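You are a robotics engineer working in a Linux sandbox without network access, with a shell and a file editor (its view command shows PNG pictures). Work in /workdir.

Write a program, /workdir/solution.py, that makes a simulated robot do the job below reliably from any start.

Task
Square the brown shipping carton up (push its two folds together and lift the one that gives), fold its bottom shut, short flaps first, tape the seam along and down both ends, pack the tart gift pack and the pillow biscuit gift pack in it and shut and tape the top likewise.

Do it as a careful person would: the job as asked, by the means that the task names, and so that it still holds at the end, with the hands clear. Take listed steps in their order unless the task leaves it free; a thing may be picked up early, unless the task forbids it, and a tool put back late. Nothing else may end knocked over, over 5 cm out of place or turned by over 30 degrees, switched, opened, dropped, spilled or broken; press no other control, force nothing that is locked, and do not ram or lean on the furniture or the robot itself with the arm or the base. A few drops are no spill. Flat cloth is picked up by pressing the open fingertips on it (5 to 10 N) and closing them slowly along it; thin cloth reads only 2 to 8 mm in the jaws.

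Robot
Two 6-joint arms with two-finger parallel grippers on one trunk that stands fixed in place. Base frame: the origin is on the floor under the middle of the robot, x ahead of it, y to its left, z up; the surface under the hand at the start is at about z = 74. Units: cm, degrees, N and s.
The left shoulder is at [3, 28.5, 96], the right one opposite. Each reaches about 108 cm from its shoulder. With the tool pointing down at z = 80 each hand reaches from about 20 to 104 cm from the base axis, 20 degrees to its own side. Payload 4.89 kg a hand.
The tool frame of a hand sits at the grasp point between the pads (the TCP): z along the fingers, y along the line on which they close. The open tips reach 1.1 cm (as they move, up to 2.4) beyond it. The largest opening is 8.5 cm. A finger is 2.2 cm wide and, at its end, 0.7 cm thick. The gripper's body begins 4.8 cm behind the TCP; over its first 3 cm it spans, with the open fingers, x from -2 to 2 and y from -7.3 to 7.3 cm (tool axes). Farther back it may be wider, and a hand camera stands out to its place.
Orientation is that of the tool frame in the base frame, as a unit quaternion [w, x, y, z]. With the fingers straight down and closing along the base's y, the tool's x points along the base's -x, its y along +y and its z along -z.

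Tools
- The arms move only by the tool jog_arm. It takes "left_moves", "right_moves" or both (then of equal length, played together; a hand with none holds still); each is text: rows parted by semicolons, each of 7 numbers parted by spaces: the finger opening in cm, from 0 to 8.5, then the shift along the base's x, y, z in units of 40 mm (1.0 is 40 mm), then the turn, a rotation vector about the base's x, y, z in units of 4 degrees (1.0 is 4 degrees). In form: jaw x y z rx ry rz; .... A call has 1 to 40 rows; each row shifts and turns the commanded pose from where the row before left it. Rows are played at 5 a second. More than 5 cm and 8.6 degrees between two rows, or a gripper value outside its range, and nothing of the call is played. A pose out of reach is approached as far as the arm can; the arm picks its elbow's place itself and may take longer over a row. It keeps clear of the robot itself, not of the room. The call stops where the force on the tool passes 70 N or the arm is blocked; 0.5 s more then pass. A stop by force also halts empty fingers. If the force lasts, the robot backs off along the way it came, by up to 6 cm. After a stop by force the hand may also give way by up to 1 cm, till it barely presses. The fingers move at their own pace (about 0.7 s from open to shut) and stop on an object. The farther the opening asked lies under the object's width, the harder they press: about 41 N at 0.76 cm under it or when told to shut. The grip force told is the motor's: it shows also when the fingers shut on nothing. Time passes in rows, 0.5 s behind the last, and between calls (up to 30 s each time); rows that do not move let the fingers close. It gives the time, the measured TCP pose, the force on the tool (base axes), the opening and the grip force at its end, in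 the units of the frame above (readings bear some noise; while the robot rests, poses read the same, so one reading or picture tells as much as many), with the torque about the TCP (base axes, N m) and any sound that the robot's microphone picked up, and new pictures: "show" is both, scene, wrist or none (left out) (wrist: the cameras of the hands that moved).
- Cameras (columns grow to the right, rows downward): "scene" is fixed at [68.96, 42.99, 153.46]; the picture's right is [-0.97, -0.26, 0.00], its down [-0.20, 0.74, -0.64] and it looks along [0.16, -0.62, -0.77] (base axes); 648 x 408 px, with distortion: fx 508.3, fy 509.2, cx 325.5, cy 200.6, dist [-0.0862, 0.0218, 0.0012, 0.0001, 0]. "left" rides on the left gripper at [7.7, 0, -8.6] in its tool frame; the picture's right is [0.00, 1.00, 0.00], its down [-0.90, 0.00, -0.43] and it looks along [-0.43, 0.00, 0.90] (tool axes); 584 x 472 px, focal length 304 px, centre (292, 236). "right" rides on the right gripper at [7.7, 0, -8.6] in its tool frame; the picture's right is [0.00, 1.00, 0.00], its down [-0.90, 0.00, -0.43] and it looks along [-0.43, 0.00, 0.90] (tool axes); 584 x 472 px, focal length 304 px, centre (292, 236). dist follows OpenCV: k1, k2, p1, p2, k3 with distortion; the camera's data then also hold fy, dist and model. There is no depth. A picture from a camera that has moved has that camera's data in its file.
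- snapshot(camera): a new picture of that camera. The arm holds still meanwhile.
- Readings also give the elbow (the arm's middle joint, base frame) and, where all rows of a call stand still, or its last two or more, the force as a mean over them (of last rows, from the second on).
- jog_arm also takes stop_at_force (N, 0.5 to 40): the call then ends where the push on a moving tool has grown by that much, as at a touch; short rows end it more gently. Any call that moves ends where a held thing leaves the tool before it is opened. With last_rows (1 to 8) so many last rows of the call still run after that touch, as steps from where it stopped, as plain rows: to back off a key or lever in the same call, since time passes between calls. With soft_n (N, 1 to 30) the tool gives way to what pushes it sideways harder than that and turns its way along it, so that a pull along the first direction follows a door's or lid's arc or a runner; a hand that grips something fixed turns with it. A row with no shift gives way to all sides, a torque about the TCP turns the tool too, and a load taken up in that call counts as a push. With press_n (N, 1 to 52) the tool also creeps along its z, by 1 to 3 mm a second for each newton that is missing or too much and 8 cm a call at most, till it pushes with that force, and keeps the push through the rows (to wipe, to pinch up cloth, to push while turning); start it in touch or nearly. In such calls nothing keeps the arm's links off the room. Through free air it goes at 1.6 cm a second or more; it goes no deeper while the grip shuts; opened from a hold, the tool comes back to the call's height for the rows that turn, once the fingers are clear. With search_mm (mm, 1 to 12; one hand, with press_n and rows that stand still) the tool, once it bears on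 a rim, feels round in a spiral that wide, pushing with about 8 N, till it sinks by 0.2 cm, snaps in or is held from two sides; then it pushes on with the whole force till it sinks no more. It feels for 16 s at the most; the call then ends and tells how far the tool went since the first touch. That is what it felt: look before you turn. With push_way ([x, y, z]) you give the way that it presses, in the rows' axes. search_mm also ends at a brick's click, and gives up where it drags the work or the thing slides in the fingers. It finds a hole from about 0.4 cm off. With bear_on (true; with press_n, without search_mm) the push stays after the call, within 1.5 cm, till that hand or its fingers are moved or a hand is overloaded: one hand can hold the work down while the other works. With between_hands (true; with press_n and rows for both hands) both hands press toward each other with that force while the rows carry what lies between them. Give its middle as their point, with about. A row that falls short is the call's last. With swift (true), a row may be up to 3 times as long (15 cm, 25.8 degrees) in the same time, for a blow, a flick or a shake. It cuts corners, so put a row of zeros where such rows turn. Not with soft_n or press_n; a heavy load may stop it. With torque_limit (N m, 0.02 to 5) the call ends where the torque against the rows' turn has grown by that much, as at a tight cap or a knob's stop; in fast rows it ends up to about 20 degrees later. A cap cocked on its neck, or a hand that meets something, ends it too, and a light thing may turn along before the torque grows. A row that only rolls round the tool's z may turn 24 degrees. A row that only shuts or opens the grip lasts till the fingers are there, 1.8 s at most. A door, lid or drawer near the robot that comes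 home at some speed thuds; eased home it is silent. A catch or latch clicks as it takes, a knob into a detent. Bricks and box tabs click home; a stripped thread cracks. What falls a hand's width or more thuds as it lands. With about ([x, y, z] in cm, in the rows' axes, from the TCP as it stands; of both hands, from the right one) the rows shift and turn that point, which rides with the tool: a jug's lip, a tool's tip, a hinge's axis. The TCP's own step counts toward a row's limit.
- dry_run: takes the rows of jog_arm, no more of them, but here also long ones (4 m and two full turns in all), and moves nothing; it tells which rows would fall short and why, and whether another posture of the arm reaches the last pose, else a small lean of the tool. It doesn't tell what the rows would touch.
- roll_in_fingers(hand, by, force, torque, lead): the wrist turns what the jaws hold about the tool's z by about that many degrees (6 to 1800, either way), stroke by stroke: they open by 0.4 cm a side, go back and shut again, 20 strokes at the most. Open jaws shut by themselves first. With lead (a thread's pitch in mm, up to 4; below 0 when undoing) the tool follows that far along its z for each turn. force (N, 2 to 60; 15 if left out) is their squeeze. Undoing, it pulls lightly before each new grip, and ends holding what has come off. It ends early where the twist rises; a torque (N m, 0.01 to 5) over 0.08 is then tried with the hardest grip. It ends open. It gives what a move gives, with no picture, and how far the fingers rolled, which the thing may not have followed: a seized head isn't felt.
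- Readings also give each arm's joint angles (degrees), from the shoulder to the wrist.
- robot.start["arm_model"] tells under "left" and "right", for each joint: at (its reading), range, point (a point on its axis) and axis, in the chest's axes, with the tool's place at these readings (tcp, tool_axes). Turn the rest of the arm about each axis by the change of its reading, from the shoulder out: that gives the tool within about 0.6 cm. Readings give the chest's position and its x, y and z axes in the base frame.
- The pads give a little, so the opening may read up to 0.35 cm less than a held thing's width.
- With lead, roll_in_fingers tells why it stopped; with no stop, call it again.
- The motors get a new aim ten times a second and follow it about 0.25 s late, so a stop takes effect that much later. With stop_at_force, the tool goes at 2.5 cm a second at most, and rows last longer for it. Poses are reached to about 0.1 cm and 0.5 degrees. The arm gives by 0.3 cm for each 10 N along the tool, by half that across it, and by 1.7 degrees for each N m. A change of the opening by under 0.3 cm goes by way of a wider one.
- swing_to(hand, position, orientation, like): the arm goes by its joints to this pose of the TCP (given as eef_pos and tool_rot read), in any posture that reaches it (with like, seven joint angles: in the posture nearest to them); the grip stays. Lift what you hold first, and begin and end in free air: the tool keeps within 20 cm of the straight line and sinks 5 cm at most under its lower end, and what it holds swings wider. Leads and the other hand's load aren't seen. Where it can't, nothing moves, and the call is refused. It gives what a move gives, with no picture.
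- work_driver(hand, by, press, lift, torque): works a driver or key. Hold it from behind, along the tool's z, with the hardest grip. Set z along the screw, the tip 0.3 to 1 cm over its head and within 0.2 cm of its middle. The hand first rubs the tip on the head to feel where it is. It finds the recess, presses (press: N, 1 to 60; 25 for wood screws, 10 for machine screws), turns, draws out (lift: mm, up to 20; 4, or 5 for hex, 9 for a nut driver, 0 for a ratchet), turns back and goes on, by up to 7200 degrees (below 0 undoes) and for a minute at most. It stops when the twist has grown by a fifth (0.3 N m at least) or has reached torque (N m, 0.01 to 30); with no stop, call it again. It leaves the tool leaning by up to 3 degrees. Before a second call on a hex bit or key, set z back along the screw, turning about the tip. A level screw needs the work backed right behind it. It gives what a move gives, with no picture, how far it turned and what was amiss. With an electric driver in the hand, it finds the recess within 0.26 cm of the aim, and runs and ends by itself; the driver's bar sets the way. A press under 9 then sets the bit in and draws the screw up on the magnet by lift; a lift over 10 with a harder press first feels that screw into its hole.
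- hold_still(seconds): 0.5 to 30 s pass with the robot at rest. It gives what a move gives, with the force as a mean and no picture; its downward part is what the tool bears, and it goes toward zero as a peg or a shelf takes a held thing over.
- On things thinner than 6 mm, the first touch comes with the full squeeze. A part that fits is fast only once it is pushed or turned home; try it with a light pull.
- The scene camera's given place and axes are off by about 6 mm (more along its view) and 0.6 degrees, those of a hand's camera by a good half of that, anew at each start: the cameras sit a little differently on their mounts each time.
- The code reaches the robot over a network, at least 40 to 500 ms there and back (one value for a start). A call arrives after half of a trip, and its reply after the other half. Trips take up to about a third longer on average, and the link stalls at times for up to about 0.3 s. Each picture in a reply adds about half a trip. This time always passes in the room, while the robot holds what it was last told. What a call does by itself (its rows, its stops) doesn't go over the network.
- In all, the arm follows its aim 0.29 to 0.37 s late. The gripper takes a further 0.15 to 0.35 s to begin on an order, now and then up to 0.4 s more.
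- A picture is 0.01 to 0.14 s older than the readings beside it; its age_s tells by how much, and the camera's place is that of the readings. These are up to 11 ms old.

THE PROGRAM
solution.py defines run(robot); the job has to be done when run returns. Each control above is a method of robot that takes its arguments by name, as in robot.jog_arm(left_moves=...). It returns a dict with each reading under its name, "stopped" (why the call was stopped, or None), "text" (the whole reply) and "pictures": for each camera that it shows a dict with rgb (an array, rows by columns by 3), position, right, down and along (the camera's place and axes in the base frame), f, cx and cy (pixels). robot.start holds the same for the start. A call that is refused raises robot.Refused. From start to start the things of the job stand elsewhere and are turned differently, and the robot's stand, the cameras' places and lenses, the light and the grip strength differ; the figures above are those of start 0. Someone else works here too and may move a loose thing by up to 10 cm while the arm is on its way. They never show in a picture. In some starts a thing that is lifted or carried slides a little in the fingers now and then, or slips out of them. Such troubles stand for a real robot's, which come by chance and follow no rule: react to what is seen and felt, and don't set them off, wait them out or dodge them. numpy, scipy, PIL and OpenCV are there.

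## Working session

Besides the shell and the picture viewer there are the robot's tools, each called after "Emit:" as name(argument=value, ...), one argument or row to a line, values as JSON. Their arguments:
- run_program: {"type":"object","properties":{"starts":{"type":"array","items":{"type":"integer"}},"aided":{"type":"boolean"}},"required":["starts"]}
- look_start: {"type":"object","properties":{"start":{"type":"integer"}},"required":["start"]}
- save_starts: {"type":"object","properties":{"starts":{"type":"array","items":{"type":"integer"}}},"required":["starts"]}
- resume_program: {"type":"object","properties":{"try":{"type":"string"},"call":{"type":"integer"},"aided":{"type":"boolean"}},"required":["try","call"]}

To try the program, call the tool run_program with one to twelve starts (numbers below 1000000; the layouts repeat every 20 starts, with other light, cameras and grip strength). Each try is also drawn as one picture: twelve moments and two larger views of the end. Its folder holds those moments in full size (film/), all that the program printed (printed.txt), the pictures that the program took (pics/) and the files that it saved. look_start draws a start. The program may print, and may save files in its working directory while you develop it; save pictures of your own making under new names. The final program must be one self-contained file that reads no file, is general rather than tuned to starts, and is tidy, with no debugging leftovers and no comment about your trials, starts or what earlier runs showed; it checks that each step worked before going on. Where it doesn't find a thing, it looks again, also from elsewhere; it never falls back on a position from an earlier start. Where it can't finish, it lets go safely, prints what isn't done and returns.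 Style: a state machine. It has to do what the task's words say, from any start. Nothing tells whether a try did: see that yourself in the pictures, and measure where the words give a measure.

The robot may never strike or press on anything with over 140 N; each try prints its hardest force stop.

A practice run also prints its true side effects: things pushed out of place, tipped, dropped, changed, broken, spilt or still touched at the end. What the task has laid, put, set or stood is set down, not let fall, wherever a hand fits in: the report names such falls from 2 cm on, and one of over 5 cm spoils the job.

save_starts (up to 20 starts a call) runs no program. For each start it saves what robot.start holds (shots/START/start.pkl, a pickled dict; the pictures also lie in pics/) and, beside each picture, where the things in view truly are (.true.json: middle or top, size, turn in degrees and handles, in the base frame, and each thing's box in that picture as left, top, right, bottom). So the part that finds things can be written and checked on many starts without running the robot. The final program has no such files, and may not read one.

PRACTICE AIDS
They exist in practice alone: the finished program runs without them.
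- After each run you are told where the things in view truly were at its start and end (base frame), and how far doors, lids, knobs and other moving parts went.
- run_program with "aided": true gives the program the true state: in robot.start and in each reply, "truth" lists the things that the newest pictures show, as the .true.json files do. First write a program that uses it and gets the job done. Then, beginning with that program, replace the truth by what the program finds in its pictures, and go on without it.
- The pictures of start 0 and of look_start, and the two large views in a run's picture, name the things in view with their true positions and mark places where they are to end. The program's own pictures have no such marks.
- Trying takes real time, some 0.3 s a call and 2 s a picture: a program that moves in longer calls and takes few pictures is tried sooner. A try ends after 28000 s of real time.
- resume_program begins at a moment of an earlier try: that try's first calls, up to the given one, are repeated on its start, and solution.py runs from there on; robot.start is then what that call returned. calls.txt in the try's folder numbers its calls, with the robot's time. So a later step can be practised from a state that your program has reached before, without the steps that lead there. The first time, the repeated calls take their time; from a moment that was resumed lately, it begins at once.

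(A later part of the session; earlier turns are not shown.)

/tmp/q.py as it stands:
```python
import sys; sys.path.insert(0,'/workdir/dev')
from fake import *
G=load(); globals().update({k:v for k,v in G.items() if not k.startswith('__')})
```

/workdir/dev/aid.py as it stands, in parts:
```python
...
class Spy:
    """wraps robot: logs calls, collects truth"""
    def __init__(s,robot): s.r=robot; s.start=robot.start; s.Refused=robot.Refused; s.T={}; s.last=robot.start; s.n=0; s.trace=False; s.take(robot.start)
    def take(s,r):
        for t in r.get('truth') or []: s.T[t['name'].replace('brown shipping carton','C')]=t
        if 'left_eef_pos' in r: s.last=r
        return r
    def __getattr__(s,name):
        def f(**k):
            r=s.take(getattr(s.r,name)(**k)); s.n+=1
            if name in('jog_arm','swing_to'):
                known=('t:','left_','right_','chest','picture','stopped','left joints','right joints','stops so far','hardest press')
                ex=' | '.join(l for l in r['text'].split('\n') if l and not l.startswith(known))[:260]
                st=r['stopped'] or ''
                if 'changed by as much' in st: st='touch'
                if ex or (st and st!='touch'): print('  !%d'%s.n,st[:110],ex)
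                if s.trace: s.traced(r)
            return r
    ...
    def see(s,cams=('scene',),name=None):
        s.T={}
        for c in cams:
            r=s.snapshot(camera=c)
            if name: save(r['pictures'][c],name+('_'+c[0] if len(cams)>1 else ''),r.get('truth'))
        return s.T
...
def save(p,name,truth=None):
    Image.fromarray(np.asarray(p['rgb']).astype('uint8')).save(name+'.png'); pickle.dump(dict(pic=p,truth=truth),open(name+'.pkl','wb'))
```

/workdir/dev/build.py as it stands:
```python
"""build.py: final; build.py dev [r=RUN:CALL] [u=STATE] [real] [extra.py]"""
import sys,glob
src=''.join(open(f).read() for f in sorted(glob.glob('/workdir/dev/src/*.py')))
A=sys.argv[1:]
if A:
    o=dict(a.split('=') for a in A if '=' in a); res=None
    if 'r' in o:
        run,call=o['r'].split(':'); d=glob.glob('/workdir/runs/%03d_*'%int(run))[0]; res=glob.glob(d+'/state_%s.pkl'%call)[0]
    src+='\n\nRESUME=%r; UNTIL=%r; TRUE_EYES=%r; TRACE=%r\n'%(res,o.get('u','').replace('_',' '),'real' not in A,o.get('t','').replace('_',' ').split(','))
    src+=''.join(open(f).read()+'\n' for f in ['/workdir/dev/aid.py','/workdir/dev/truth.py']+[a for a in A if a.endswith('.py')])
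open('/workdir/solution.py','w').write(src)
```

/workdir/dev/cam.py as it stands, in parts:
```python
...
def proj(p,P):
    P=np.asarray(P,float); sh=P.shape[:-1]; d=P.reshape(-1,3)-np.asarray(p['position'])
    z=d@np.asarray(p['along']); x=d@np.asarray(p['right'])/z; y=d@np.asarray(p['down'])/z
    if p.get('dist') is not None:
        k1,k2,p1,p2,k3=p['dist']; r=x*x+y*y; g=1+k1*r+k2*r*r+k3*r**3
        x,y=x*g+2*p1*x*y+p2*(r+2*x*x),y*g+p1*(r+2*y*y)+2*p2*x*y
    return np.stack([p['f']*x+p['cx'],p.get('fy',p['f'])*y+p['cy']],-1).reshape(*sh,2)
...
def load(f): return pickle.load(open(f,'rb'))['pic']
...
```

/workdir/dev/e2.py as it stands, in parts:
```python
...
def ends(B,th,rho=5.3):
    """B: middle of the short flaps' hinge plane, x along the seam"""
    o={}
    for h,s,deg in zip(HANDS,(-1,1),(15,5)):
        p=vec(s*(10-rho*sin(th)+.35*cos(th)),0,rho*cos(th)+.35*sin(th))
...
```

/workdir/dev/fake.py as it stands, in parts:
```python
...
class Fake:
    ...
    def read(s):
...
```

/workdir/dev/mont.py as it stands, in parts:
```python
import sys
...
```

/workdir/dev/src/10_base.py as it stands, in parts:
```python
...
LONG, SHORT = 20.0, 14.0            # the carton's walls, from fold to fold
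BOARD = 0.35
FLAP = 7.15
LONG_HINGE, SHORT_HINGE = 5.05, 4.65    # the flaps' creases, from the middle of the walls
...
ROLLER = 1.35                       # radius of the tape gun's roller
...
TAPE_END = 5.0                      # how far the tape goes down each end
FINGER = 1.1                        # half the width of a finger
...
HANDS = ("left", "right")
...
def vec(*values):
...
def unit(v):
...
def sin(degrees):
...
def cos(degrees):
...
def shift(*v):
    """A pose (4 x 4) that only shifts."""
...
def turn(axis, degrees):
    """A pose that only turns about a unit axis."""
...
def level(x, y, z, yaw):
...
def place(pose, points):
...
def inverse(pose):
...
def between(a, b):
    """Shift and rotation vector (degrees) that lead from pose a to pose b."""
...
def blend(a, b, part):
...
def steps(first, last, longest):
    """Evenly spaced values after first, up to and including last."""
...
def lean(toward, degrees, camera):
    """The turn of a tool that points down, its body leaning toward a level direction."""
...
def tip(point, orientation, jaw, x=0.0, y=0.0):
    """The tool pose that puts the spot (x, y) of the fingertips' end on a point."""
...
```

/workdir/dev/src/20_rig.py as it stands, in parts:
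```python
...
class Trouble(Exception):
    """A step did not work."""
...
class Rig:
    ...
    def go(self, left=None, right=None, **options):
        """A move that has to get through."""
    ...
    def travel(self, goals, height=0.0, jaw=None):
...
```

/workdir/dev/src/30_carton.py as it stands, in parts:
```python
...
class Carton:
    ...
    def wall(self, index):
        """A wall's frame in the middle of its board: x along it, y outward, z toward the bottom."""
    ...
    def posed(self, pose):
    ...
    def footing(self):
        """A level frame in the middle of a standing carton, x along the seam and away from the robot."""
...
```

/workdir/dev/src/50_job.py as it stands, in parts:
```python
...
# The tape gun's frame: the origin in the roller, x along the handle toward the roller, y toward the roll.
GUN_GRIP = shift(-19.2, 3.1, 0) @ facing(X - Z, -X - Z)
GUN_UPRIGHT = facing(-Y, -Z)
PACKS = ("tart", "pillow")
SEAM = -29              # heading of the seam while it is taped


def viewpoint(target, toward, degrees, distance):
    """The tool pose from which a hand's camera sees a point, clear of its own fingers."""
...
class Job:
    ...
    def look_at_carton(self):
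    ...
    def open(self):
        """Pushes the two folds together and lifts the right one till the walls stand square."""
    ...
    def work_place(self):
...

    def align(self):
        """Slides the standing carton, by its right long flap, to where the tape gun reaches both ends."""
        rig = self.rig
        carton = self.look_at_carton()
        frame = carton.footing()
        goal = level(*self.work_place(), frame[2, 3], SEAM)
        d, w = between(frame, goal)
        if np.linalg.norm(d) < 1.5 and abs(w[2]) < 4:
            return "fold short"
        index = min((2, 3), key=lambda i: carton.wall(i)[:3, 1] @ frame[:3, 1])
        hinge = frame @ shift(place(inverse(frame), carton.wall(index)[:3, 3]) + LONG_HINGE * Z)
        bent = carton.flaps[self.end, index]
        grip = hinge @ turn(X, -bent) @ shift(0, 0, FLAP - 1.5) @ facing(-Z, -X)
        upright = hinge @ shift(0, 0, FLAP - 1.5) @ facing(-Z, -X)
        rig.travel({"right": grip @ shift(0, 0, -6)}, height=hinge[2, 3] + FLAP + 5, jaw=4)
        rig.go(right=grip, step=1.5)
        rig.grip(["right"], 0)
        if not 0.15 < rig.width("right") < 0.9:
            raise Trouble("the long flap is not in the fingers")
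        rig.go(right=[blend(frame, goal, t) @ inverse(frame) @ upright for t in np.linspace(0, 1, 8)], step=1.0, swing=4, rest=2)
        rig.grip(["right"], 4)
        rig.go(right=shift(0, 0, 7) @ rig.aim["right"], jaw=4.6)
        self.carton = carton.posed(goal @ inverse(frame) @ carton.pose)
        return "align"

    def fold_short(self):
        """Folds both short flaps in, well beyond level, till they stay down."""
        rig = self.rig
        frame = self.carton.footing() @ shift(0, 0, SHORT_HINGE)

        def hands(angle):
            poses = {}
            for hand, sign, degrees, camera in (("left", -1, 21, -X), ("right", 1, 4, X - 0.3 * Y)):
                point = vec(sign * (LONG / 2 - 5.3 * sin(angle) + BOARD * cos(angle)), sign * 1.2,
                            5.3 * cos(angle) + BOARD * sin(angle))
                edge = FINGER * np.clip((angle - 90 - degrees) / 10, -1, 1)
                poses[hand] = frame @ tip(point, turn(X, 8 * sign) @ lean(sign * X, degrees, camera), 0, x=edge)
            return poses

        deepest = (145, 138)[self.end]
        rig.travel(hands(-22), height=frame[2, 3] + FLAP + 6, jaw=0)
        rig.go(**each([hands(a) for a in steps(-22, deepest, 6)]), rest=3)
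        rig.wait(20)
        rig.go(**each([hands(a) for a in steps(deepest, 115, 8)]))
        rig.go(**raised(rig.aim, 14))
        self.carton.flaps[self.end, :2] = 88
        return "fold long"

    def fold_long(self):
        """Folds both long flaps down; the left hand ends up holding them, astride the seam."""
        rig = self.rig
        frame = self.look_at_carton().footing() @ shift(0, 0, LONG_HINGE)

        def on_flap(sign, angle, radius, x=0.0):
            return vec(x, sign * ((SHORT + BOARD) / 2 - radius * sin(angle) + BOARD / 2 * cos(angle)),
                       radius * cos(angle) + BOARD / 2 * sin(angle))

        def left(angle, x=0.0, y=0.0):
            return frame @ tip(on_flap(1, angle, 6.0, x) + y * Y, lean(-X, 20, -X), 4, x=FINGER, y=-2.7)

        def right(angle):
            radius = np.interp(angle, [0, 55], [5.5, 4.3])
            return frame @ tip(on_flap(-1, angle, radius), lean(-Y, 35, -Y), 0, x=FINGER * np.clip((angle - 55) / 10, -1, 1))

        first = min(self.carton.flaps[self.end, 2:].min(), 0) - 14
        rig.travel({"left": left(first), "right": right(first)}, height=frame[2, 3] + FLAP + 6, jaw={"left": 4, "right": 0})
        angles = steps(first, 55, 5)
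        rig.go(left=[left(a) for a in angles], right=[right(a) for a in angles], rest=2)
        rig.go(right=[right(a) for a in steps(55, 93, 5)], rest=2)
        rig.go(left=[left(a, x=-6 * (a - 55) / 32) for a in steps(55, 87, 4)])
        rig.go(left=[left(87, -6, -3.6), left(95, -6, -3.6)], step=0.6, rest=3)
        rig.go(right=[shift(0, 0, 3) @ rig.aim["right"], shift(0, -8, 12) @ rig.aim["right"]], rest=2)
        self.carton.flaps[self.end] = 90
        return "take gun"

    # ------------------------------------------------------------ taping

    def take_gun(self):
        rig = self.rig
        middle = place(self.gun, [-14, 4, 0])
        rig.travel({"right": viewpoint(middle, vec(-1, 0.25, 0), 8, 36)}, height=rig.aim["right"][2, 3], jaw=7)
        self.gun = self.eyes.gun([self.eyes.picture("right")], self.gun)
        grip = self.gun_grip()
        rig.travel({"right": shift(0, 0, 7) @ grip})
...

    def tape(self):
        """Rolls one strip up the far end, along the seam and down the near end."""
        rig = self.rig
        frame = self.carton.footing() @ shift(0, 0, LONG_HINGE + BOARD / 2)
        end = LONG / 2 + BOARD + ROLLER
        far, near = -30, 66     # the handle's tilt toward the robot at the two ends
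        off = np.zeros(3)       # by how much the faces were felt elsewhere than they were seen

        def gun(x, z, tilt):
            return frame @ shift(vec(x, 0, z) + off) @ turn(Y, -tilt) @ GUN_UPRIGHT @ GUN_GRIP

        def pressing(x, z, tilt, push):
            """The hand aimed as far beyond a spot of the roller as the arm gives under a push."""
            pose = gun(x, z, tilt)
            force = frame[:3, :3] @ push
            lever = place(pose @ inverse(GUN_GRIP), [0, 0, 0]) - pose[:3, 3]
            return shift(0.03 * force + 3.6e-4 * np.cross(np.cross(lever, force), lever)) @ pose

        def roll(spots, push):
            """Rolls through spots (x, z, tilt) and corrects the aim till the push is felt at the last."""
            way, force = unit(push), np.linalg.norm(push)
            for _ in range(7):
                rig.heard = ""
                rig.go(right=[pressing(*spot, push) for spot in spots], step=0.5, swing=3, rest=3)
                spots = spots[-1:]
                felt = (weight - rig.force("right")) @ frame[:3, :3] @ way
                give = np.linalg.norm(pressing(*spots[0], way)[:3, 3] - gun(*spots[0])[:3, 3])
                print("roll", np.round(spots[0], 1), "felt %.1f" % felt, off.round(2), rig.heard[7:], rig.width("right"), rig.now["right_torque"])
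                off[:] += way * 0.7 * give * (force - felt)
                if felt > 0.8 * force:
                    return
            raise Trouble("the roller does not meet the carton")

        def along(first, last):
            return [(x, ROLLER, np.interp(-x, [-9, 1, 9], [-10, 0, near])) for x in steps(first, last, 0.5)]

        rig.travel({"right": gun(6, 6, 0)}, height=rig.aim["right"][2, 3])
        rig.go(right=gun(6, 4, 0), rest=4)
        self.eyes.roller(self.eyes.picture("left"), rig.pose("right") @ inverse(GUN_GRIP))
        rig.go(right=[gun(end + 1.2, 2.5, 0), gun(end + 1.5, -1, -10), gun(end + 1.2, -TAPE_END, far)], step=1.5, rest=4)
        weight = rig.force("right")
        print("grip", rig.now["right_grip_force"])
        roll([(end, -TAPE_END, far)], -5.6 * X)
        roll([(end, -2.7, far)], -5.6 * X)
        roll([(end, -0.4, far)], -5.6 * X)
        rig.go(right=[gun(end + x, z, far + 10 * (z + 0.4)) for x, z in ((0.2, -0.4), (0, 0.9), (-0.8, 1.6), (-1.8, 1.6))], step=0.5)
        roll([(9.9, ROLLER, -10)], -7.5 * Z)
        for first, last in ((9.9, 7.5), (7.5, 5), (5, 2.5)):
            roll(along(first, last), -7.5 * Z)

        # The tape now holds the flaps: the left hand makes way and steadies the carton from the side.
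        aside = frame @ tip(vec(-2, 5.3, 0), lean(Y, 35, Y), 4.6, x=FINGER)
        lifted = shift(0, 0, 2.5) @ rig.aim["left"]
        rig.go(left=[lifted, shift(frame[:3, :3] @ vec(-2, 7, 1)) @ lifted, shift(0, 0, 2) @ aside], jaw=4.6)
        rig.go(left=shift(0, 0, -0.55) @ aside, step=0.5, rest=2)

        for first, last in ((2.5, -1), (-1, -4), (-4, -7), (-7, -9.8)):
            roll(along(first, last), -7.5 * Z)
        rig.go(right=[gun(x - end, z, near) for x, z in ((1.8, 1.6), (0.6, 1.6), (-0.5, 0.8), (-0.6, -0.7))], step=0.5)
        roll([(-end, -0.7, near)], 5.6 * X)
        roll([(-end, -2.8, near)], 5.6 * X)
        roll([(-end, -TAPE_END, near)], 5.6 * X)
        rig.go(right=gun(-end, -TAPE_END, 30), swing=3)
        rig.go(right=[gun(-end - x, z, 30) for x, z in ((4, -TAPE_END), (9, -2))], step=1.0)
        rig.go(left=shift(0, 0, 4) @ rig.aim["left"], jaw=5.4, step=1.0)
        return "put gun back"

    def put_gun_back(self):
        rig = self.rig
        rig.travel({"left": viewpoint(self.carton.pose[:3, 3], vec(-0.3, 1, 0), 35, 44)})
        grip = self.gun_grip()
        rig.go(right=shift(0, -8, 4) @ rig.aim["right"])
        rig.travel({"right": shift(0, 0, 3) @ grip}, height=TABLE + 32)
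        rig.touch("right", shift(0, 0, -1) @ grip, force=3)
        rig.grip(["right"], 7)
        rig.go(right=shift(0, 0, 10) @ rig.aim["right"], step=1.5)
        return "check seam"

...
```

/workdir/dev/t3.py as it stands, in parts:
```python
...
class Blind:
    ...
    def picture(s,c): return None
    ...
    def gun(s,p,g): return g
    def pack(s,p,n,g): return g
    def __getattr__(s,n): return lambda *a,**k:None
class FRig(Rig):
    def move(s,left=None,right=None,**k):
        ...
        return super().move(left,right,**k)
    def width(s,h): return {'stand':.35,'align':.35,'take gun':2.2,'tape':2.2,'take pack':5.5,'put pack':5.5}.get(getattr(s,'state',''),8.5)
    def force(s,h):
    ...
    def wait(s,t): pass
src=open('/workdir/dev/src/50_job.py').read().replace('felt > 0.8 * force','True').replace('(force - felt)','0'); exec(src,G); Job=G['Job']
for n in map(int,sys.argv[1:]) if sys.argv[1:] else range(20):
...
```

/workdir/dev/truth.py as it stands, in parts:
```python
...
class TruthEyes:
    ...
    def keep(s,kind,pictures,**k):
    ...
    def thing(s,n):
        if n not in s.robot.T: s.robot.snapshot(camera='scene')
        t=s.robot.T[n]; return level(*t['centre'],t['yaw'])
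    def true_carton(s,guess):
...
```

View /workdir/v/m.png

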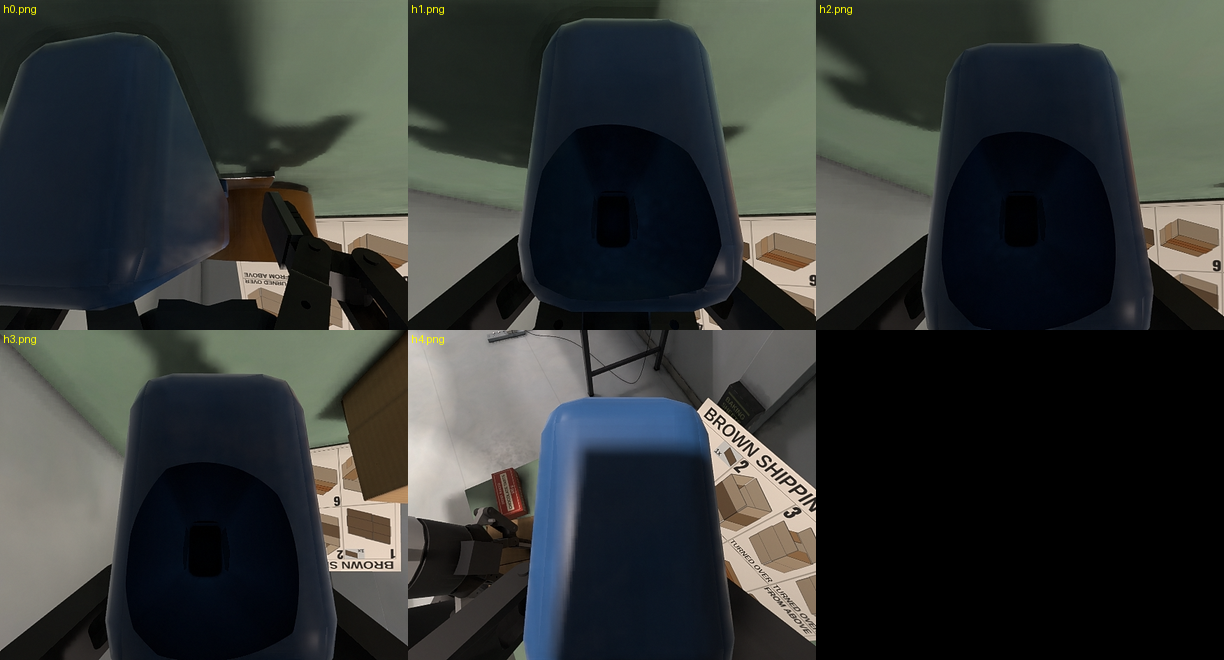

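```bash
cd /workdir/dev && python3 - <<'E'
s=open('src/50_job.py').read()
a=s.index('    def align(self):'); b=s.index('    def fold_short')
s=s[:a]+'''    def align(self):
        """Brings a standing carton back to the work place if it is far from it."""
        d, w = between(self.look_at_carton().footing(), level(*self.work_place(), self.carton.pose[2, 3], SEAM))
        if np.linalg.norm(d) < 3 and abs(w[2]) < 26:
            return "fold short"
        self.draw_into_place()
        self.rig.grip(["left"], 4)
        self.rig.go(left=self.rig.aim["left"] @ shift(0, 0, -7), jaw=4.6)
        return "align"

    def draw_into_place(self):
        """The left hand pinches the left long flap and slides the carton to where the tape gun reaches both ends."""
        rig, carton = self.rig, self.carton
        frame = carton.footing()
        goal = level(*self.work_place(), frame[2, 3], SEAM)
        index = max((2, 3), key=lambda i: carton.wall(i)[:3, 1] @ frame[:3, 1])

        def grip(at, bent):
            hinge = at @ shift(HOLD_AT, (SHORT + BOARD) / 2, LONG_HINGE)
            return hinge @ turn(X, bent) @ tip((FLAP - 2.9) * Z, lean(-X, HOLD_LEAN, -X), 0, x=FINGER)

        first = grip(frame, carton.flaps[self.end, index])
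        rig.travel({"left": first @ shift(0, 0, -5)}, height=frame[2, 3] + LONG_HINGE + FLAP + 5, jaw=HOLD_JAW)
        rig.go(left=first, step=1.5)
        rig.grip(["left"], 0)
        if not 0.15 < rig.width("left") < 0.9:
            raise Trouble("the long flap is not in the fingers")
        rig.go(left=[grip(blend(frame, goal, t), 0) for t in np.linspace(0, 1, 6)], step=1.0, swing=4, rest=2)
        self.carton = carton.posed(goal @ inverse(frame) @ carton.pose)
        self.carton.flaps[self.end, index] = 0

'''+s[b:]
a=s.index('    def fold_long(self):'); b=s.index('    # ------------------------------------------------------------ taping')
s=s[:a]+'''    def fold_long(self):
        """Folds the long flaps down, one hand always holding; the left ends up astride the seam."""
        rig = self.rig
        self.look_at_carton()
        self.draw_into_place()
        frame = self.carton.footing() @ shift(0, 0, LONG_HINGE)

        def on_flap(sign, angle, radius, x):
            return vec(x, sign * ((SHORT + BOARD) / 2 - radius * sin(angle) + BOARD / 2 * cos(angle)),
                       radius * cos(angle) + BOARD / 2 * sin(angle))

        def left(angle):
            return frame @ tip(on_flap(1, angle, 4.5, HOLD_AT), lean(-X, HOLD_LEAN, -X), HOLD_JAW, x=FINGER, y=HOLD_JAW / 2)

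        def right(angle):
            radius = np.interp(angle, [0, 55], [5.5, 4.0])
            return frame @ tip(on_flap(-1, angle, radius, 1.5), lean(-Y, 35, -Y), 0, x=FINGER * np.clip((angle - 55) / 10, -1, 1))

        first = self.carton.flaps[self.end, 2:].min() - 14
        rig.travel({"right": right(first)}, height=frame[2, 3] + FLAP + 6, jaw=0)
        rig.go(right=[right(a) for a in steps(first, 96, 5)], rest=2)
        rig.grip(["left"], HOLD_JAW)
        rig.go(left=[left(a) for a in (0, *steps(0, 96, 5))], step=1.0, rest=3)
        print("held", rig.force("left"), rig.force("right"))
        rig.go(right=[shift(0, 0, 3) @ rig.aim["right"], shift(0, -8, 12) @ rig.aim["right"]], rest=2)
        self.carton.flaps[self.end] = 90
        rig.travel({"right": viewpoint(self.carton.pose[:3, 3], vec(-0.3, -1, 0), 25, 40)}, jaw=8.5)
        self.carton = self.eyes.carton([self.eyes.picture(h) for h in HANDS], self.carton)
        return "take gun"

'''+s[b:]
s=s.replace('''SEAM = -29              # heading of the seam while it is taped
''','''SEAM = -29              # heading of the seam while it is taped
HOLD_AT, HOLD_LEAN, HOLD_JAW = -5.5, 26, 4.6    # the left hand on the long flaps: place along the seam, lean, opening
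''').replace('shift(-19.2, 3.1, 0)','shift(-20.3, 3.1, 0)')
a=s.index('    def tape(self):'); b=s.index('    def put_gun_back')
s=s[:a]+'''    def tape(self):
        """Rolls one strip up the far end, along the seam and down the near end."""
        rig = self.rig
        frame = self.carton.footing() @ shift(0, 0, LONG_HINGE + BOARD / 2)
        end = LONG / 2 + BOARD + ROLLER
        far, near = -30, 66     # the handle's tilt toward the robot at the two ends
        off = np.zeros(3)       # by how much the faces were felt elsewhere than they were seen
        grip = GUN_GRIP

        def gun(x, z, tilt):
            return frame @ shift(vec(x, 0, z) + off) @ turn(Y, -tilt) @ GUN_UPRIGHT @ grip

        def pressing(x, z, tilt, push):
            """The hand aimed as far beyond a spot of the roller as the arm gives under a push."""
            pose = gun(x, z, tilt)
            force = frame[:3, :3] @ push
            lever = (pose @ inverse(grip))[:3, 3] - pose[:3, 3]
            return shift(0.03 * force + 3.6e-4 * np.cross(np.cross(lever, force), lever)) @ pose

        def press(spots, push):
            """Rolls through spots (x, z, tilt); tells how much of the push is felt at the last."""
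            rig.heard = ""
            rig.go(right=[pressing(*spot, push) for spot in spots], step=0.5, swing=3, rest=3)
            felt = (weight - rig.force("right")) @ frame[:3, :3] @ unit(push)
            print("roll", np.round(spots[-1], 1), "felt %.1f" % felt, off.round(2), rig.heard[7:], rig.width("right"), "T%.2f" % np.linalg.norm(rig.now["right_torque"]))
            return felt

        def roll(spots, push):
            """Rolls through spots and corrects the aim till the push is felt at the last."""
            way, force = unit(push), np.linalg.norm(push)
            give = np.linalg.norm(pressing(*spots[-1], way)[:3, 3] - gun(*spots[-1])[:3, 3])
            for _ in range(10):
                felt = press(spots, push)
                spots = spots[-1:]
                off[:] += way * 0.7 * give * (force - felt)
                if felt > 0.8 * force:
                    return
            raise Trouble("the roller does not meet the carton")

        def roll_off(spots, push):
            """Rolls on till the roller runs over an edge; gives the spot where it did."""
            for spot in spots:
                if press([spot], push) < 1.5:
                    return spot
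            raise Trouble("the carton's edge was not felt")

        def along(first, last):
            return [(x, ROLLER, np.interp(-x, [-9, 1, 9], [-10, 0, near])) for x in steps(first, last, 0.5)]

        rig.travel({"right": gun(5, 6, 0)}, height=rig.aim["right"][2, 3])
        rig.go(right=gun(4, 3.2, 0), rest=4)
        held = self.eyes.held_gun(self.eyes.picture("left"), rig.pose("right") @ inverse(grip), self.carton)
        grip = inverse(held) @ rig.pose("right")
        print("grip", rig.now["right_grip_force"], between(GUN_GRIP, grip))
        off[0] = 0.8
        rig.go(right=[gun(end + 0.6, 2.8, 0), gun(end + 0.8, -1, -10), gun(end + 0.3, -TAPE_END, far)], step=1.5, rest=4)
        weight = rig.force("right")
        for z in (-TAPE_END, -3, -1.1):
            roll([(end, z, far)], -5.6 * X)
        off[2] += roll_off([(end, z, far) for z in np.arange(-0.3, 4, 0.45)], -5.6 * X)[1] - 0.8
        rig.go(right=[gun(end - 0.6, 1.7, far + 8), gun(9.9, 1.9, -10)], step=0.5)
        roll([(9.9, ROLLER, -10)], -7.5 * Z)
        for first, last in ((9.9, 7.5), (7.5, 5), (5, 2.5)):
            roll(along(first, last), -7.5 * Z)

        # The tape now holds the flaps: the left hand makes way and steadies the carton from the side.
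        aside = frame @ tip(vec(-2, 5.3, 0), lean(Y, 35, Y), 5.2, x=FINGER)
        lifted = shift(0, 0, 2.5) @ rig.aim["left"]
        rig.go(left=[lifted, shift(frame[:3, :3] @ vec(-2, 7, 1)) @ lifted, shift(0, 0, 2) @ aside], jaw=5.2)
        rig.go(left=shift(0, 0, -0.55) @ aside, step=0.5, rest=2)

        for first, last in ((2.5, -1), (-1, -4), (-4, -6.5), (-6.5, -9)):
            roll(along(first, last), -7.5 * Z)
        off[0] += roll_off([(x, ROLLER, near) for x in np.arange(-10, -15, -0.5)], -7.5 * Z)[0] + 11.45
        rig.go(right=[gun(-end - 0.5, 0.5, near), gun(-end - 0.5, -0.7, near)], step=0.5)
        for z in (-0.7, -2.8, -TAPE_END):
            roll([(-end, z, near)], 5.6 * X)
        rig.go(right=gun(-end, -TAPE_END, 30), swing=3)
        rig.go(right=[gun(-end - x, z, 30) for x, z in ((4, -TAPE_END), (9, -2))], step=1.0)
        rig.go(left=shift(0, 0, 4) @ rig.aim["left"], jaw=6, step=1.0)
        return "put gun back"

'''+s[b:]
open('src/50_job.py','w').write(s)
s=open('t3.py').read()
s=s.replace("'align':.35,","'align':.35,'fold long':.35,").replace(".replace('(force - felt)','0')",".replace('(force - felt)','0').replace('press([spot], push) < 1.5','press([spot], push) < 1.5 and (spot[1] > .7 and spot[0] > 0 or spot[0] < -11.4)')").replace("    def pack(s,p,n,g): return g\n","    def pack(s,p,n,g): return g\n    def held_gun(s,p,g,c): return g\n")
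open('t3.py','w').write(s)
s=open('truth.py').read()
s=s.replace('''        t=s.robot.T[n]; return''','''        t=s.robot.T.get(n) or s.robot.ever[n]; return''')
s=s.replace('''    def __getattr__(s,n):''','''    def held_gun(s,p,guess,carton):
        s.keep('held',[p],guess=guess,carton=(carton.pose,carton.angle,carton.flaps)); t=s.robot.see(('right','scene')).get('blue tape gun')
        if not t: print('gun unseen'); return guess
        c=place(inverse(guess),t['centre'])-[-13.95,4.9,0]; h=place(inverse(guess),t['handles'][0])-[-23.2,3.1,0]
        return guess@shift(-13.95+c[0],0,c[2])@turn(Y,-np.degrees((c[2]-h[2])/9.25))@shift(13.95,0,0)
    def __getattr__(s,n):''')
open('truth.py','w').write(s)
s=open('aid.py').read()
s=s.replace("s.T={}; s.last=","s.T={}; s.ever={}; s.last=").replace("s.T[t['name'].replace('brown shipping carton','C')]=t","s.T[t['name'].replace('brown shipping carton','C')]=s.ever[t['name']]=t")
s=s.replace("'stops so far','hardest press')","'stops so far','hardest press')+(('heard: rip',) if 'snap' not in r['text'] else ())")
open('aid.py','w').write(s)
E
(python3 t3.py 11  > /tmp/a.txt 2>&1 & python3 t3.py 5 > /tmp/b.txt 2>&1; wait); cat /tmp/a.txt /tmp/b.txt; python3 build.py dev r=21:53
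```

```text
layout 11
   stand0: Rtable 0.8
   fold long0: arms 1.4(5/5)
   take pack1: Lleaf -2.1
   fold long1: arms 1.2(5/5)
layout 5
   fold long0: arms 1.4(5/5)
   tape0: Rerr -8.7, Relbow 2.0
   put pack1: Lelbow 7.6
   fold long1: arms 1.3(5/5)
```

Emit:
resume_program(
  try="021_start11",
  call=53,
  aided=true,
)

```text
start 11: the program ran to its end; ended at 790 s after 214 calls; force stops 0; side effects: parcel pillows was dropped, not set down; pillow biscuit gift pack was let fall 7 cm into its place; picture: runs/023_start11/film.png
truly, at the start (base frame, cm): brown shipping carton middle [60.9, -6.2, 74.2], turned -71.0 degrees; tart gift pack middle [59.3, 15.3, 75.9], turned 84.0 degrees; brown shipping carton inside top [56.6, -7.6, 81.3], turned -71.0 degrees; pillow biscuit gift pack middle [83.4, 13.9, 75.9], turned 75.0 degrees; brown shipping carton back wall middle [65.3, -19.4, 75.1], turned to 178.0 degrees (shut 90.0, open 0.0); brown shipping carton back bottom flap middle [57.1, -22.2, 75.1], turned to 0.0 degrees (shut 90.0, open 0.0); brown shipping carton back top flap middle [73.5, -16.7, 75.1], turned to 0.0 degrees (shut 90.0, open 0.0); blue tape gun middle [64.3, -39.5, 76.9], turned 2.0 degrees; brown shipping carton front bottom flap middle [52.7, -8.9, 74.2], turned to 0.0 degrees (shut 90.0, open 0.0); brown shipping carton left wall middle [59.9, -3.3, 74.8], turned to 2.0 degrees (shut 90.0, open 0.0); brown shipping carton left bottom flap middle [52.1, -6.0, 74.8], turned to 0.0 degrees (shut 90.0, open 0.0); brown shipping carton front top flap middle [69.0, -3.4, 74.2], turned to 0.0 degrees (shut 90.0, open 0.0); brown shipping carton left top flap middle [67.7, -0.7, 74.8], turned to 0.0 degrees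 (shut 90.0, open 0.0); carton leaflet middle [99.6, -18.2, 87.3], turned -79.0 degrees
truly, at the end (base frame, cm): brown shipping carton middle [65.1, -13.9, 79.2], turned 159.0 degrees; pillow biscuit gift pack middle [83.4, 13.6, 75.9], turned 95.0 degrees; brown shipping carton right top flap middle [61.4, -4.8, 83.9], turned to 90.0 degrees (shut 90.0, open 0.0); brown shipping carton front top flap middle [66.4, -10.6, 84.3], turned to 90.2 degrees (shut 90.0, open 0.0); brown shipping carton back top flap middle [68.8, -3.7, 84.3], turned to 90.3 degrees (shut 90.0, open 0.0); brown shipping carton back wall middle [70.0, -0.4, 79.2], turned to 90.7 degrees (shut 90.0, open 0.0); brown shipping carton right wall middle [58.0, -3.5, 79.2], turned to 89.3 degrees (shut 90.0, open 0.0); brown shipping carton left top flap middle [73.7, -9.5, 83.9], turned to 90.0 degrees (shut 90.0, open 0.0); blue tape gun middle [65.9, -42.3, 76.9], turned -18.0 degrees
truly, parts that move: brown shipping carton back wall turns from 90 (shut) to 0 (open) degrees: 178 at the start, 45 to 178 on the way, 90.7 at the end; brown shipping carton back bottom flap turns from 90 (shut) to 0 (open) degrees: 0 at the start, -4.5 to 90.3 on the way, 90 at the end; brown shipping carton back top flap turns from 90 (shut) to 0 (open) degrees: 0 at the start, -53.3 to 90.3 on the way, 90.3 at the end; brown shipping carton front bottom flap turns from 90 (shut) to 0 (open) degrees: 0 at the start, -1.5 to 90.3 on the way, 90 at the end; brown shipping carton left wall turns from 90 (shut) to 0 (open) degrees: 2 at the start, 2 to 135 on the way, 89.3 at the end; brown shipping carton left bottom flap turns from 90 (shut) to 0 (open) degrees: 0 at the start, -28.9 to 141.7 on the way,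 89.8 at the end; brown shipping carton front top flap turns from 90 (shut) to 0 (open) degrees: 0 at the start, -53 to 90.3 on the way, 90.2 at the end; brown shipping carton left top flap turns from 90 (shut) to 0 (open) degrees: 0 at the start, 0 to 136.2 on the way, 90 at the end
.9 79.2] x [-0.99  0.11 -0.  ] z [ 0.  0. -1.] a87 [[90, 90, 90, 90], [0, 0, -27, -27]]
== fold short @191 t548
== fold long @196 t587
#199 see [65.8 -7.9 79.2] x [-1.    0.07  0.  ] z [-0. -0. -1.] a87 [[90, 90, 90, 90], [82, 81, -27, -27]]
held [-0.54  2.29  9.28] [-1.57 -3.81  9.57]
#211 see [66.6 -7.  79.2] x [-0.92  0.38 -0.  ] z [ 0. -0. -1.] a89 [[90, 90, 90, 90], [90, 90, 90, 90]]
== take gun @211 t634
== tape @218 t653
grip 20.8 (array([ 0.12, -0.  ,  0.17]), array([ 0.  , -1.74,  0.  ]))
roll [ 11.7  -5.  -30. ] felt 0.4 [0.8 0.  0. ]  2.2 T0.21
roll [ 11.7  -5.  -30. ] felt 4.2 [0.28 0.   0.  ] rip 2.2 T0.70
roll [ 11.7  -5.  -30. ] felt 5.3 [0.14 0.   0.  ]  2.2 T0.89
roll [ 11.7  -3.  -30. ] felt 4.9 [0.11 0.   0.  ] rip 2.2 T0.94
roll [ 11.7  -1.1 -30. ] felt 4.6 [0.04 0.   0.  ] rip 2.2 T0.91
roll [ 11.7  -0.3 -30. ] felt 5.6 [-0.06  0.    0.  ]  2.2 T1.01
roll [ 11.7   0.2 -30. ] felt 3.8 [-0.06  0.    0.  ] rip 2.2 T0.10
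roll [ 11.7   0.6 -30. ] felt 0.0 [-0.06  0.    0.  ]  2.2 T0.12
roll [  9.9   1.4 -10. ] felt 9.9 [-0.06  0.   -0.2 ]  2.2 T0.47
roll [ 7.5  1.4 -8.5] felt 6.6 [-0.06  0.   -0.09] rip 2.2 T0.26
roll [ 5.   1.4 -6. ] felt 9.5 [-0.06  0.   -0.13] rip, rip 2.2 T0.34
roll [ 2.5  1.4 -3.5] felt 10.9 [-0.06  0.   -0.06] rip 2.2 T0.34
roll [-1.   1.4  0. ] felt 4.0 [-0.06  0.    0.06] rip, rip 2.2 T0.27
roll [-1.   1.4  0. ] felt 6.2 [-0.06  0.   -0.04]  2.2 T0.25
roll [-4.   1.4 24.8] felt 11.2 [-0.06  0.   -0.08] rip, rip 2.2 T0.54
roll [-6.5  1.4 45.4] felt 7.4 [-0.06  0.    0.07] rip 2.2 T0.79
roll [-9.   1.4 66. ] felt 7.2 [-0.06  0.    0.06] rip, rip 2.2 T0.90
roll [-10.    1.4  66. ] felt 8.2 [-0.06  0.    0.03]  2.23 T1.03
roll [-10.5   1.4  66. ] felt 5.5 [-0.06  0.    0.03]  2.2 T0.32
roll [-11.    1.4  66. ] felt 0.4 [-0.06  0.    0.03]  2.2 T0.39
roll [-11.7  -0.7  66. ] felt 6.0 [0.39 0.   0.03] rip 2.2 T0.83
roll [-11.7  -2.8  66. ] felt 13.8 [0.36 0.   0.03]  2.2 T1.05
roll [-11.7  -5.   66. ] felt -0.1 [-0.22  0.    0.03]  2.28 T0.35
roll [-11.7  -5.   66. ] felt -0.1 [0.18 0.   0.03]  2.22 T0.37
roll [-11.7  -5.   66. ] felt -0.1 [0.58 0.   0.03]  2.22 T0.36
roll [-11.7  -5.   66. ] felt 1.8 [0.98 0.   0.03]  2.22 T0.48
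  !255  heard: snap, rip
roll [-11.7  -5.   66. ] felt 7.6 [1.25 0.   0.03] snap, rip 2.22 T0.81
  !256  heard: rip, snap
== put gun back @258 t766
== check seam @264 t785
#267 see [67.6 -7.1 79.2] x [-0.94  0.35 -0.  ] z [ 0.  0. -1.] a89 [[90, 90, 90, 90], [90, 90, 90, 90]]
== finish @267 t789
```

```bash
cd /workdir/runs/023_start11 && head -c -2350 printed.txt
```

```text
== fold long @53 t166
#56 see [66.8 -8.3 86.1] x [ 0.89 -0.45  0.  ] z [-0.  0.  1.] a91 [[86, 86, -1, -1], [0, 0, 0, 0]]
held [ 1.94 -1.88  6.07] [0.75 0.28 7.96]
#68 see [66.1 -7.7 86.1] x [ 0.91 -0.41 -0.  ] z [0. 0. 1.] a87 [[90, 90, 88, 87], [0, 0, 2, 0]]
== take gun @68 t210
== tape @75 t229
grip 20.8 (array([ 0.09, -0.  ,  0.29]), array([ 0.  , -4.03, -0.  ]))
roll [ 11.7  -5.  -30. ] felt 3.3 [0.8 0.  0. ]  2.21 T0.64
roll [ 11.7  -5.  -30. ] felt 4.4 [0.57 0.   0.  ]  2.21 T0.79
roll [ 11.7  -5.  -30. ] felt 5.1 [0.46 0.   0.  ]  2.21 T0.85
roll [ 11.7  -3.  -30. ] felt 4.9 [0.41 0.   0.  ] rip 2.21 T1.00
roll [ 11.7  -1.1 -30. ] felt 5.1 [0.34 0.   0.  ] rip 2.21 T1.07
roll [ 11.7  -0.3 -30. ] felt 4.8 [0.29 0.   0.  ] rip 2.21 T0.99
roll [ 11.7   0.2 -30. ] felt 5.0 [0.29 0.   0.  ]  2.21 T1.02
roll [ 11.7   0.6 -30. ] felt 4.7 [0.29 0.   0.  ]  2.21 T0.91
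roll [ 11.7   1.  -30. ] felt 4.1 [0.29 0.   0.  ] rip 2.21 T0.37
roll [ 11.7   1.5 -30. ] felt 2.2 [0.29 0.   0.  ]  2.21 T0.43
roll [ 11.7   2.  -30. ] felt 0.3 [0.29 0.   0.  ]  2.21 T0.14
roll [  9.9   1.4 -10. ] felt 6.5 [0.29 0.   1.15]  2.21 T0.50
roll [ 7.5  1.4 -8.5] felt 8.7 [0.29 0.   1.1 ] rip 2.21 T0.38
roll [ 5.   1.4 -6. ] felt 3.7 [0.29 0.   1.15] rip 2.21 T0.23
roll [ 5.   1.4 -6. ] felt 7.2 [0.29 0.   1.01]  2.21 T0.31
roll [ 2.5  1.4 -3.5] felt 10.4 [0.29 0.   0.99] rip, rip 2.21 T0.33
roll [-1.   1.4  0. ] felt 9.7 [0.29 0.   1.09] rip, rip 2.21 T0.17
roll [-4.   1.4 24.8] felt 8.8 [0.29 0.   1.15] rip 2.21 T0.56
roll [-6.5  1.4 45.4] felt 5.6 [0.29 0.   1.21] rip, rip 2.21 T0.56
roll [-6.5  1.4 45.4] felt 7.7 [0.29 0.   1.06] rip 2.21 T0.59
roll [-9.   1.4 66. ] felt 5.3 [0.29 0.   1.08] rip, rip 2.21 T0.72
roll [-9.   1.4 66. ] felt 6.8 [0.29 0.   0.84]  2.21 T0.87
roll [-10.    1.4  66. ] felt 6.8 [0.29 0.   0.77]  2.21 T0.97
roll [-10.5   1.4  66. ] felt 7.0 [0.29 0.   0.77] rip 2.21 T1.07
roll [-11.    1.4  66. ] felt 6.1 [0.29 0.   0.77]  2.21 T0.86
roll [-11.5   1.4  66. ] felt 6.0 [0.29 0.   0.77]  2.21 T0.83
roll [-12.    1.4  66. ] felt 4.8 [0.29 0.   0.77]  2.21 T0.07
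roll [-12.5   1.4  66. ] felt 0.2 [0.29 0.   0.77]  2.21 T0.41
roll [-11.7  -0.7  66. ] felt 5.5 [-0.76  0.    0.77] rip 2.21 T1.05
roll [-11.7  -2.8  66. ] felt 11.0 [-0.75  0.    0.77]  2.21 T0.69
roll [-11.7  -5.   66. ] felt 0.6 [-1.13  0.    0.77]  2.24 T0.40
roll [-11.7  -5.   66. ] felt -0.3 [-0.78  0.    0.77]  2.24 T0.39
roll [-11.7  -5.   66. ] felt -0.5 [-0.36  0.    0.77]  2.24 T0.39
roll [-11.7  -5.   66. ] felt 1.8 [0.06 0.   0.77]  2.24 T0.59
roll [-11.7  -5.   66. ] felt 5.3 [0.34 0.   0.77] rip 2.24 T0.77
  !121  heard: snap
== put gun back @123 t358
== check seam @129 t378
#132 see [67.4 -7.9 86.1] x [ 0.94 -0.33 -0.  ] z [ 0. -0.  1.] a87 [[90, 90, 90, 90], [0, 0, 1, 0]]
== turn over @132 t382
clamp 7.328011289835253 [ 3.3  12.43  1.31] [ -3.33 -11.62  -0.44]
clamp 7.328011289835253 [ 0.   11.31  0.07] [ -0.53 -11.55  -1.12]
#142 see [65.  -7.7 84.3] x [ 0.01  0.05 -1.  ] z [ 0.99 -0.12  0.  ] a87 [[90, 90, 90, 90], [0, 0, 1, 0]]
== turn over @142 t408
clamp 7.443092559071797 [-0.6  10.56 -0.13] [ 1.14 -9.98  3.02]
clamp 7.443092559071797 [-1.53  8.83  1.18] [ 1.1  -9.3  -1.54]
  !148 stopped in row 6 (right hand): the held thing left the tool; the commanded pose is now the measured one 
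#152 see [66.  -7.9 79.2] x [-0.99  0.12 -0.  ] z [ 0.  0. -1.] a87 [[90, 90, 90, 90], [0, 0, 1, 0]]
== spread @152 t433
== take pack @155 t446
#158 see [66.1 -7.9 79.2] x [-0.99  0.1  -0.  ] z [ 0.  0. -1.] a87 [[90, 90, 90, 90], [0, 0, -27, -27]]
pack 5.53 [ 0.2   0.13 -1.11] 20.8
== put pack @165 t468
put 0.46945016385885197 [-0.3 -0.5 -0.7]
== take pack @171 t491
#174 see [65.9 -7.9 79.2] x [-0.99  0.11 -0.  ] z [ 0.  0. -1.] a87 [[90, 90, 90, 90], [0, 0, -27, -27]]
pack 5.76 [-0.11 -0.17 -1.24] 20.9
== put pack @181 t517
  !182 stopped in row 8 (left hand): the held thing left the tool; the commanded pose is now the measured one 
put -1.190000000000012 [ 1.  -0.3  0.7]
== align @188 t541
#191 see [65.9 -7.9 79.2] x [-0.99  0.11 -0.  ] z [ 0.  0. -1.] a87 [[90, 90, 90, 90], [0, 0, -27, -27]]
== fold short @191 t548
== fold long @196 t587
#199 see [65.8 
```

View /workdir/runs/023_start11/film.png

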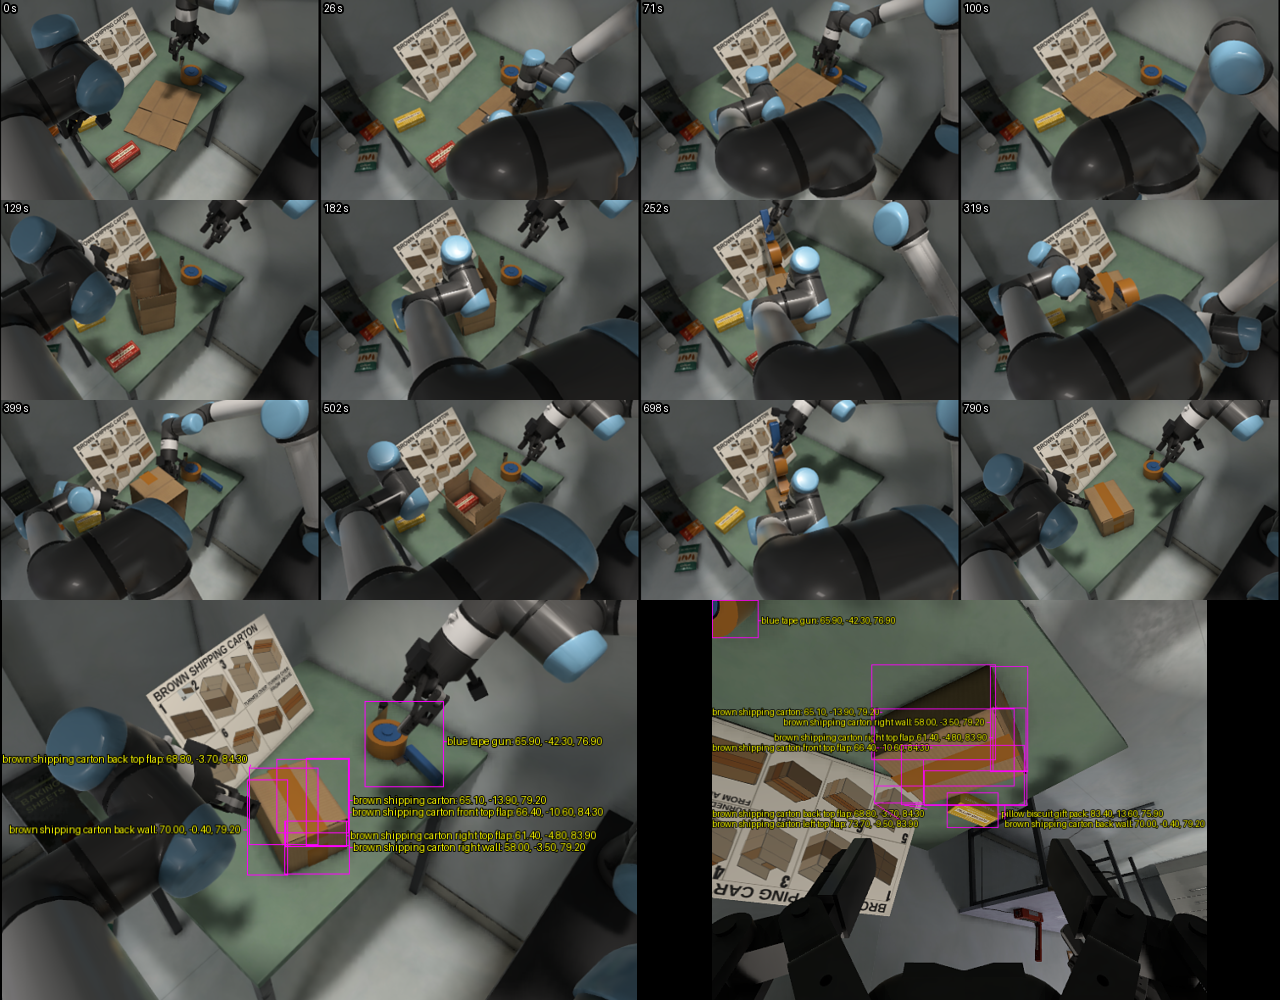

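```bash
cd /workdir/dev && python3 - <<'E'
exec(open('/tmp/q.py').read())
from cam import *
Gn=level(79.3,-44.5,76.9,2)@shift(13.95,-4.9,0)
for i in range(6):
    p=load('/workdir/runs/002_start3/g%d.pkl'%i); uv=proj(p,Gn[:3,3]); print(i,place(inverse(Gn),p['position']).round(1),uv)
    im=np.asarray(p['rgb']).astype('uint8'); d=np.linalg.norm(p['position']-Gn[:3,3]); h=int(304*6/d)
    im=cv2.getRectSubPix(im,(2*h,2*h),tuple(float(v) for v in uv)); im=(255*(cv2.resize(im,(420,420),interpolation=cv2.INTER_CUBIC)/255)**.6).astype('uint8')
    for q,c in(((0,0,2.4),(255,0,0)),((0,0,-2.4),(255,0,0)),((-1.1,2.35,2.4),(0,255,255)),((-1.1,2.35,-2.4),(0,255,255))):
        w=(proj(p,place(Gn,q))-uv)*210/h+210; cv2.circle(im,tuple(int(v) for v in w),3,c,-1)
    Image.fromarray(im).save('/tmp/n%d.png'%i)
E
python3 mont.py 3 1 /tmp/n[0-5].png
```

```text
0 [-13.1   2.3  23.5] [271.62 255.98]
1 [-7.7  0.1 18.4] [294.38 222.94]
2 [-16.9   2.4  17.6] [268.24 336.19]
3 [-25.2   3.   15.4] [266.09 435.75]
4 [-0.9 15.6 13.4] [312.86 228.7 ]
5 [-8.2 -0.5 23.1] [222.45 150.87]
```

View /workdir/v/m.png

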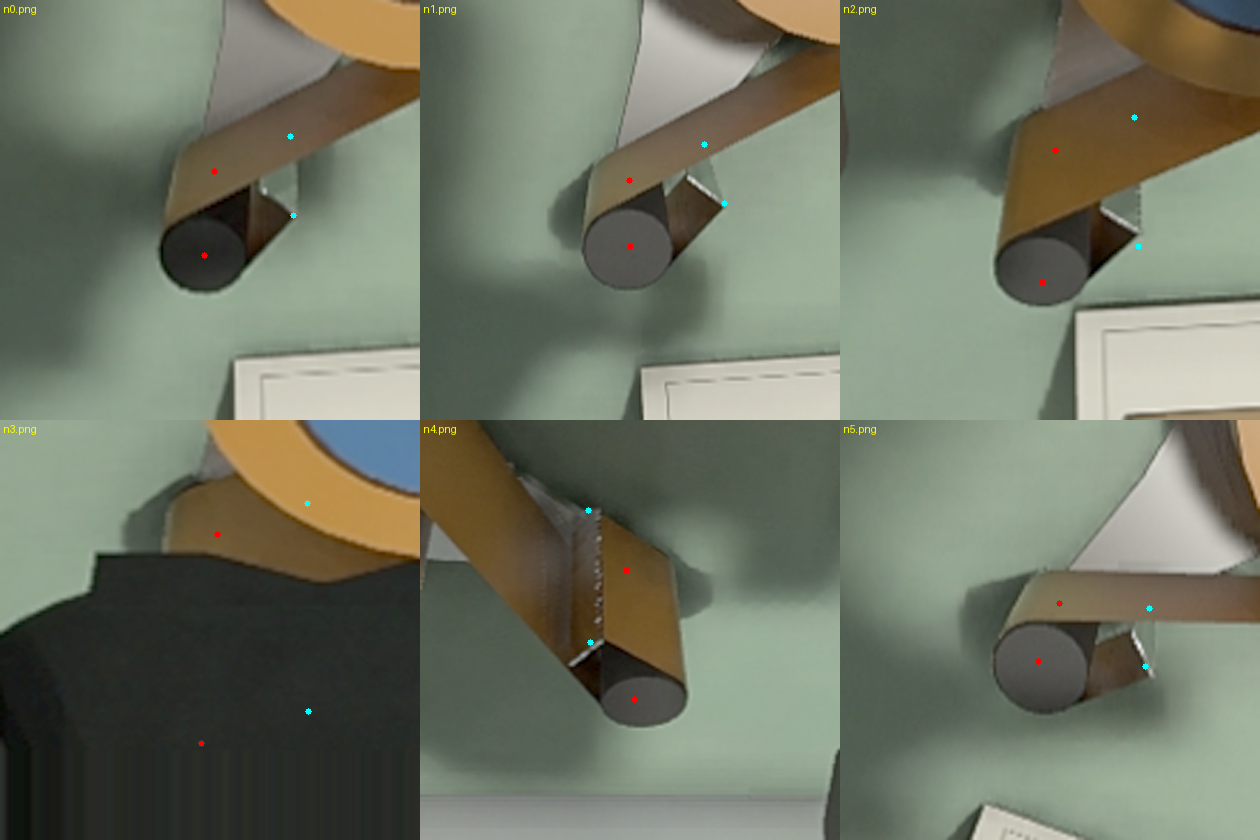

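```bash
cd /workdir/runs/023_start11 && python3 - <<'E'
import pickle,numpy as np
from PIL import Image
for n in(132,142,152,267):
    d=pickle.load(open('see_%d_carton.pkl'%n,'rb'))
    for p in d['pictures']:
        Image.fromarray((255*(np.asarray(p['rgb'])/255)**.7).astype('uint8')).crop((130,20,460,300)).save('/tmp/k%d%s.png'%(n,p['name'][0]))
E
python3 /workdir/dev/mont.py 4 1.2 /tmp/k{132,142,152,267}{l,r}.png
```

```text
(no output)
```

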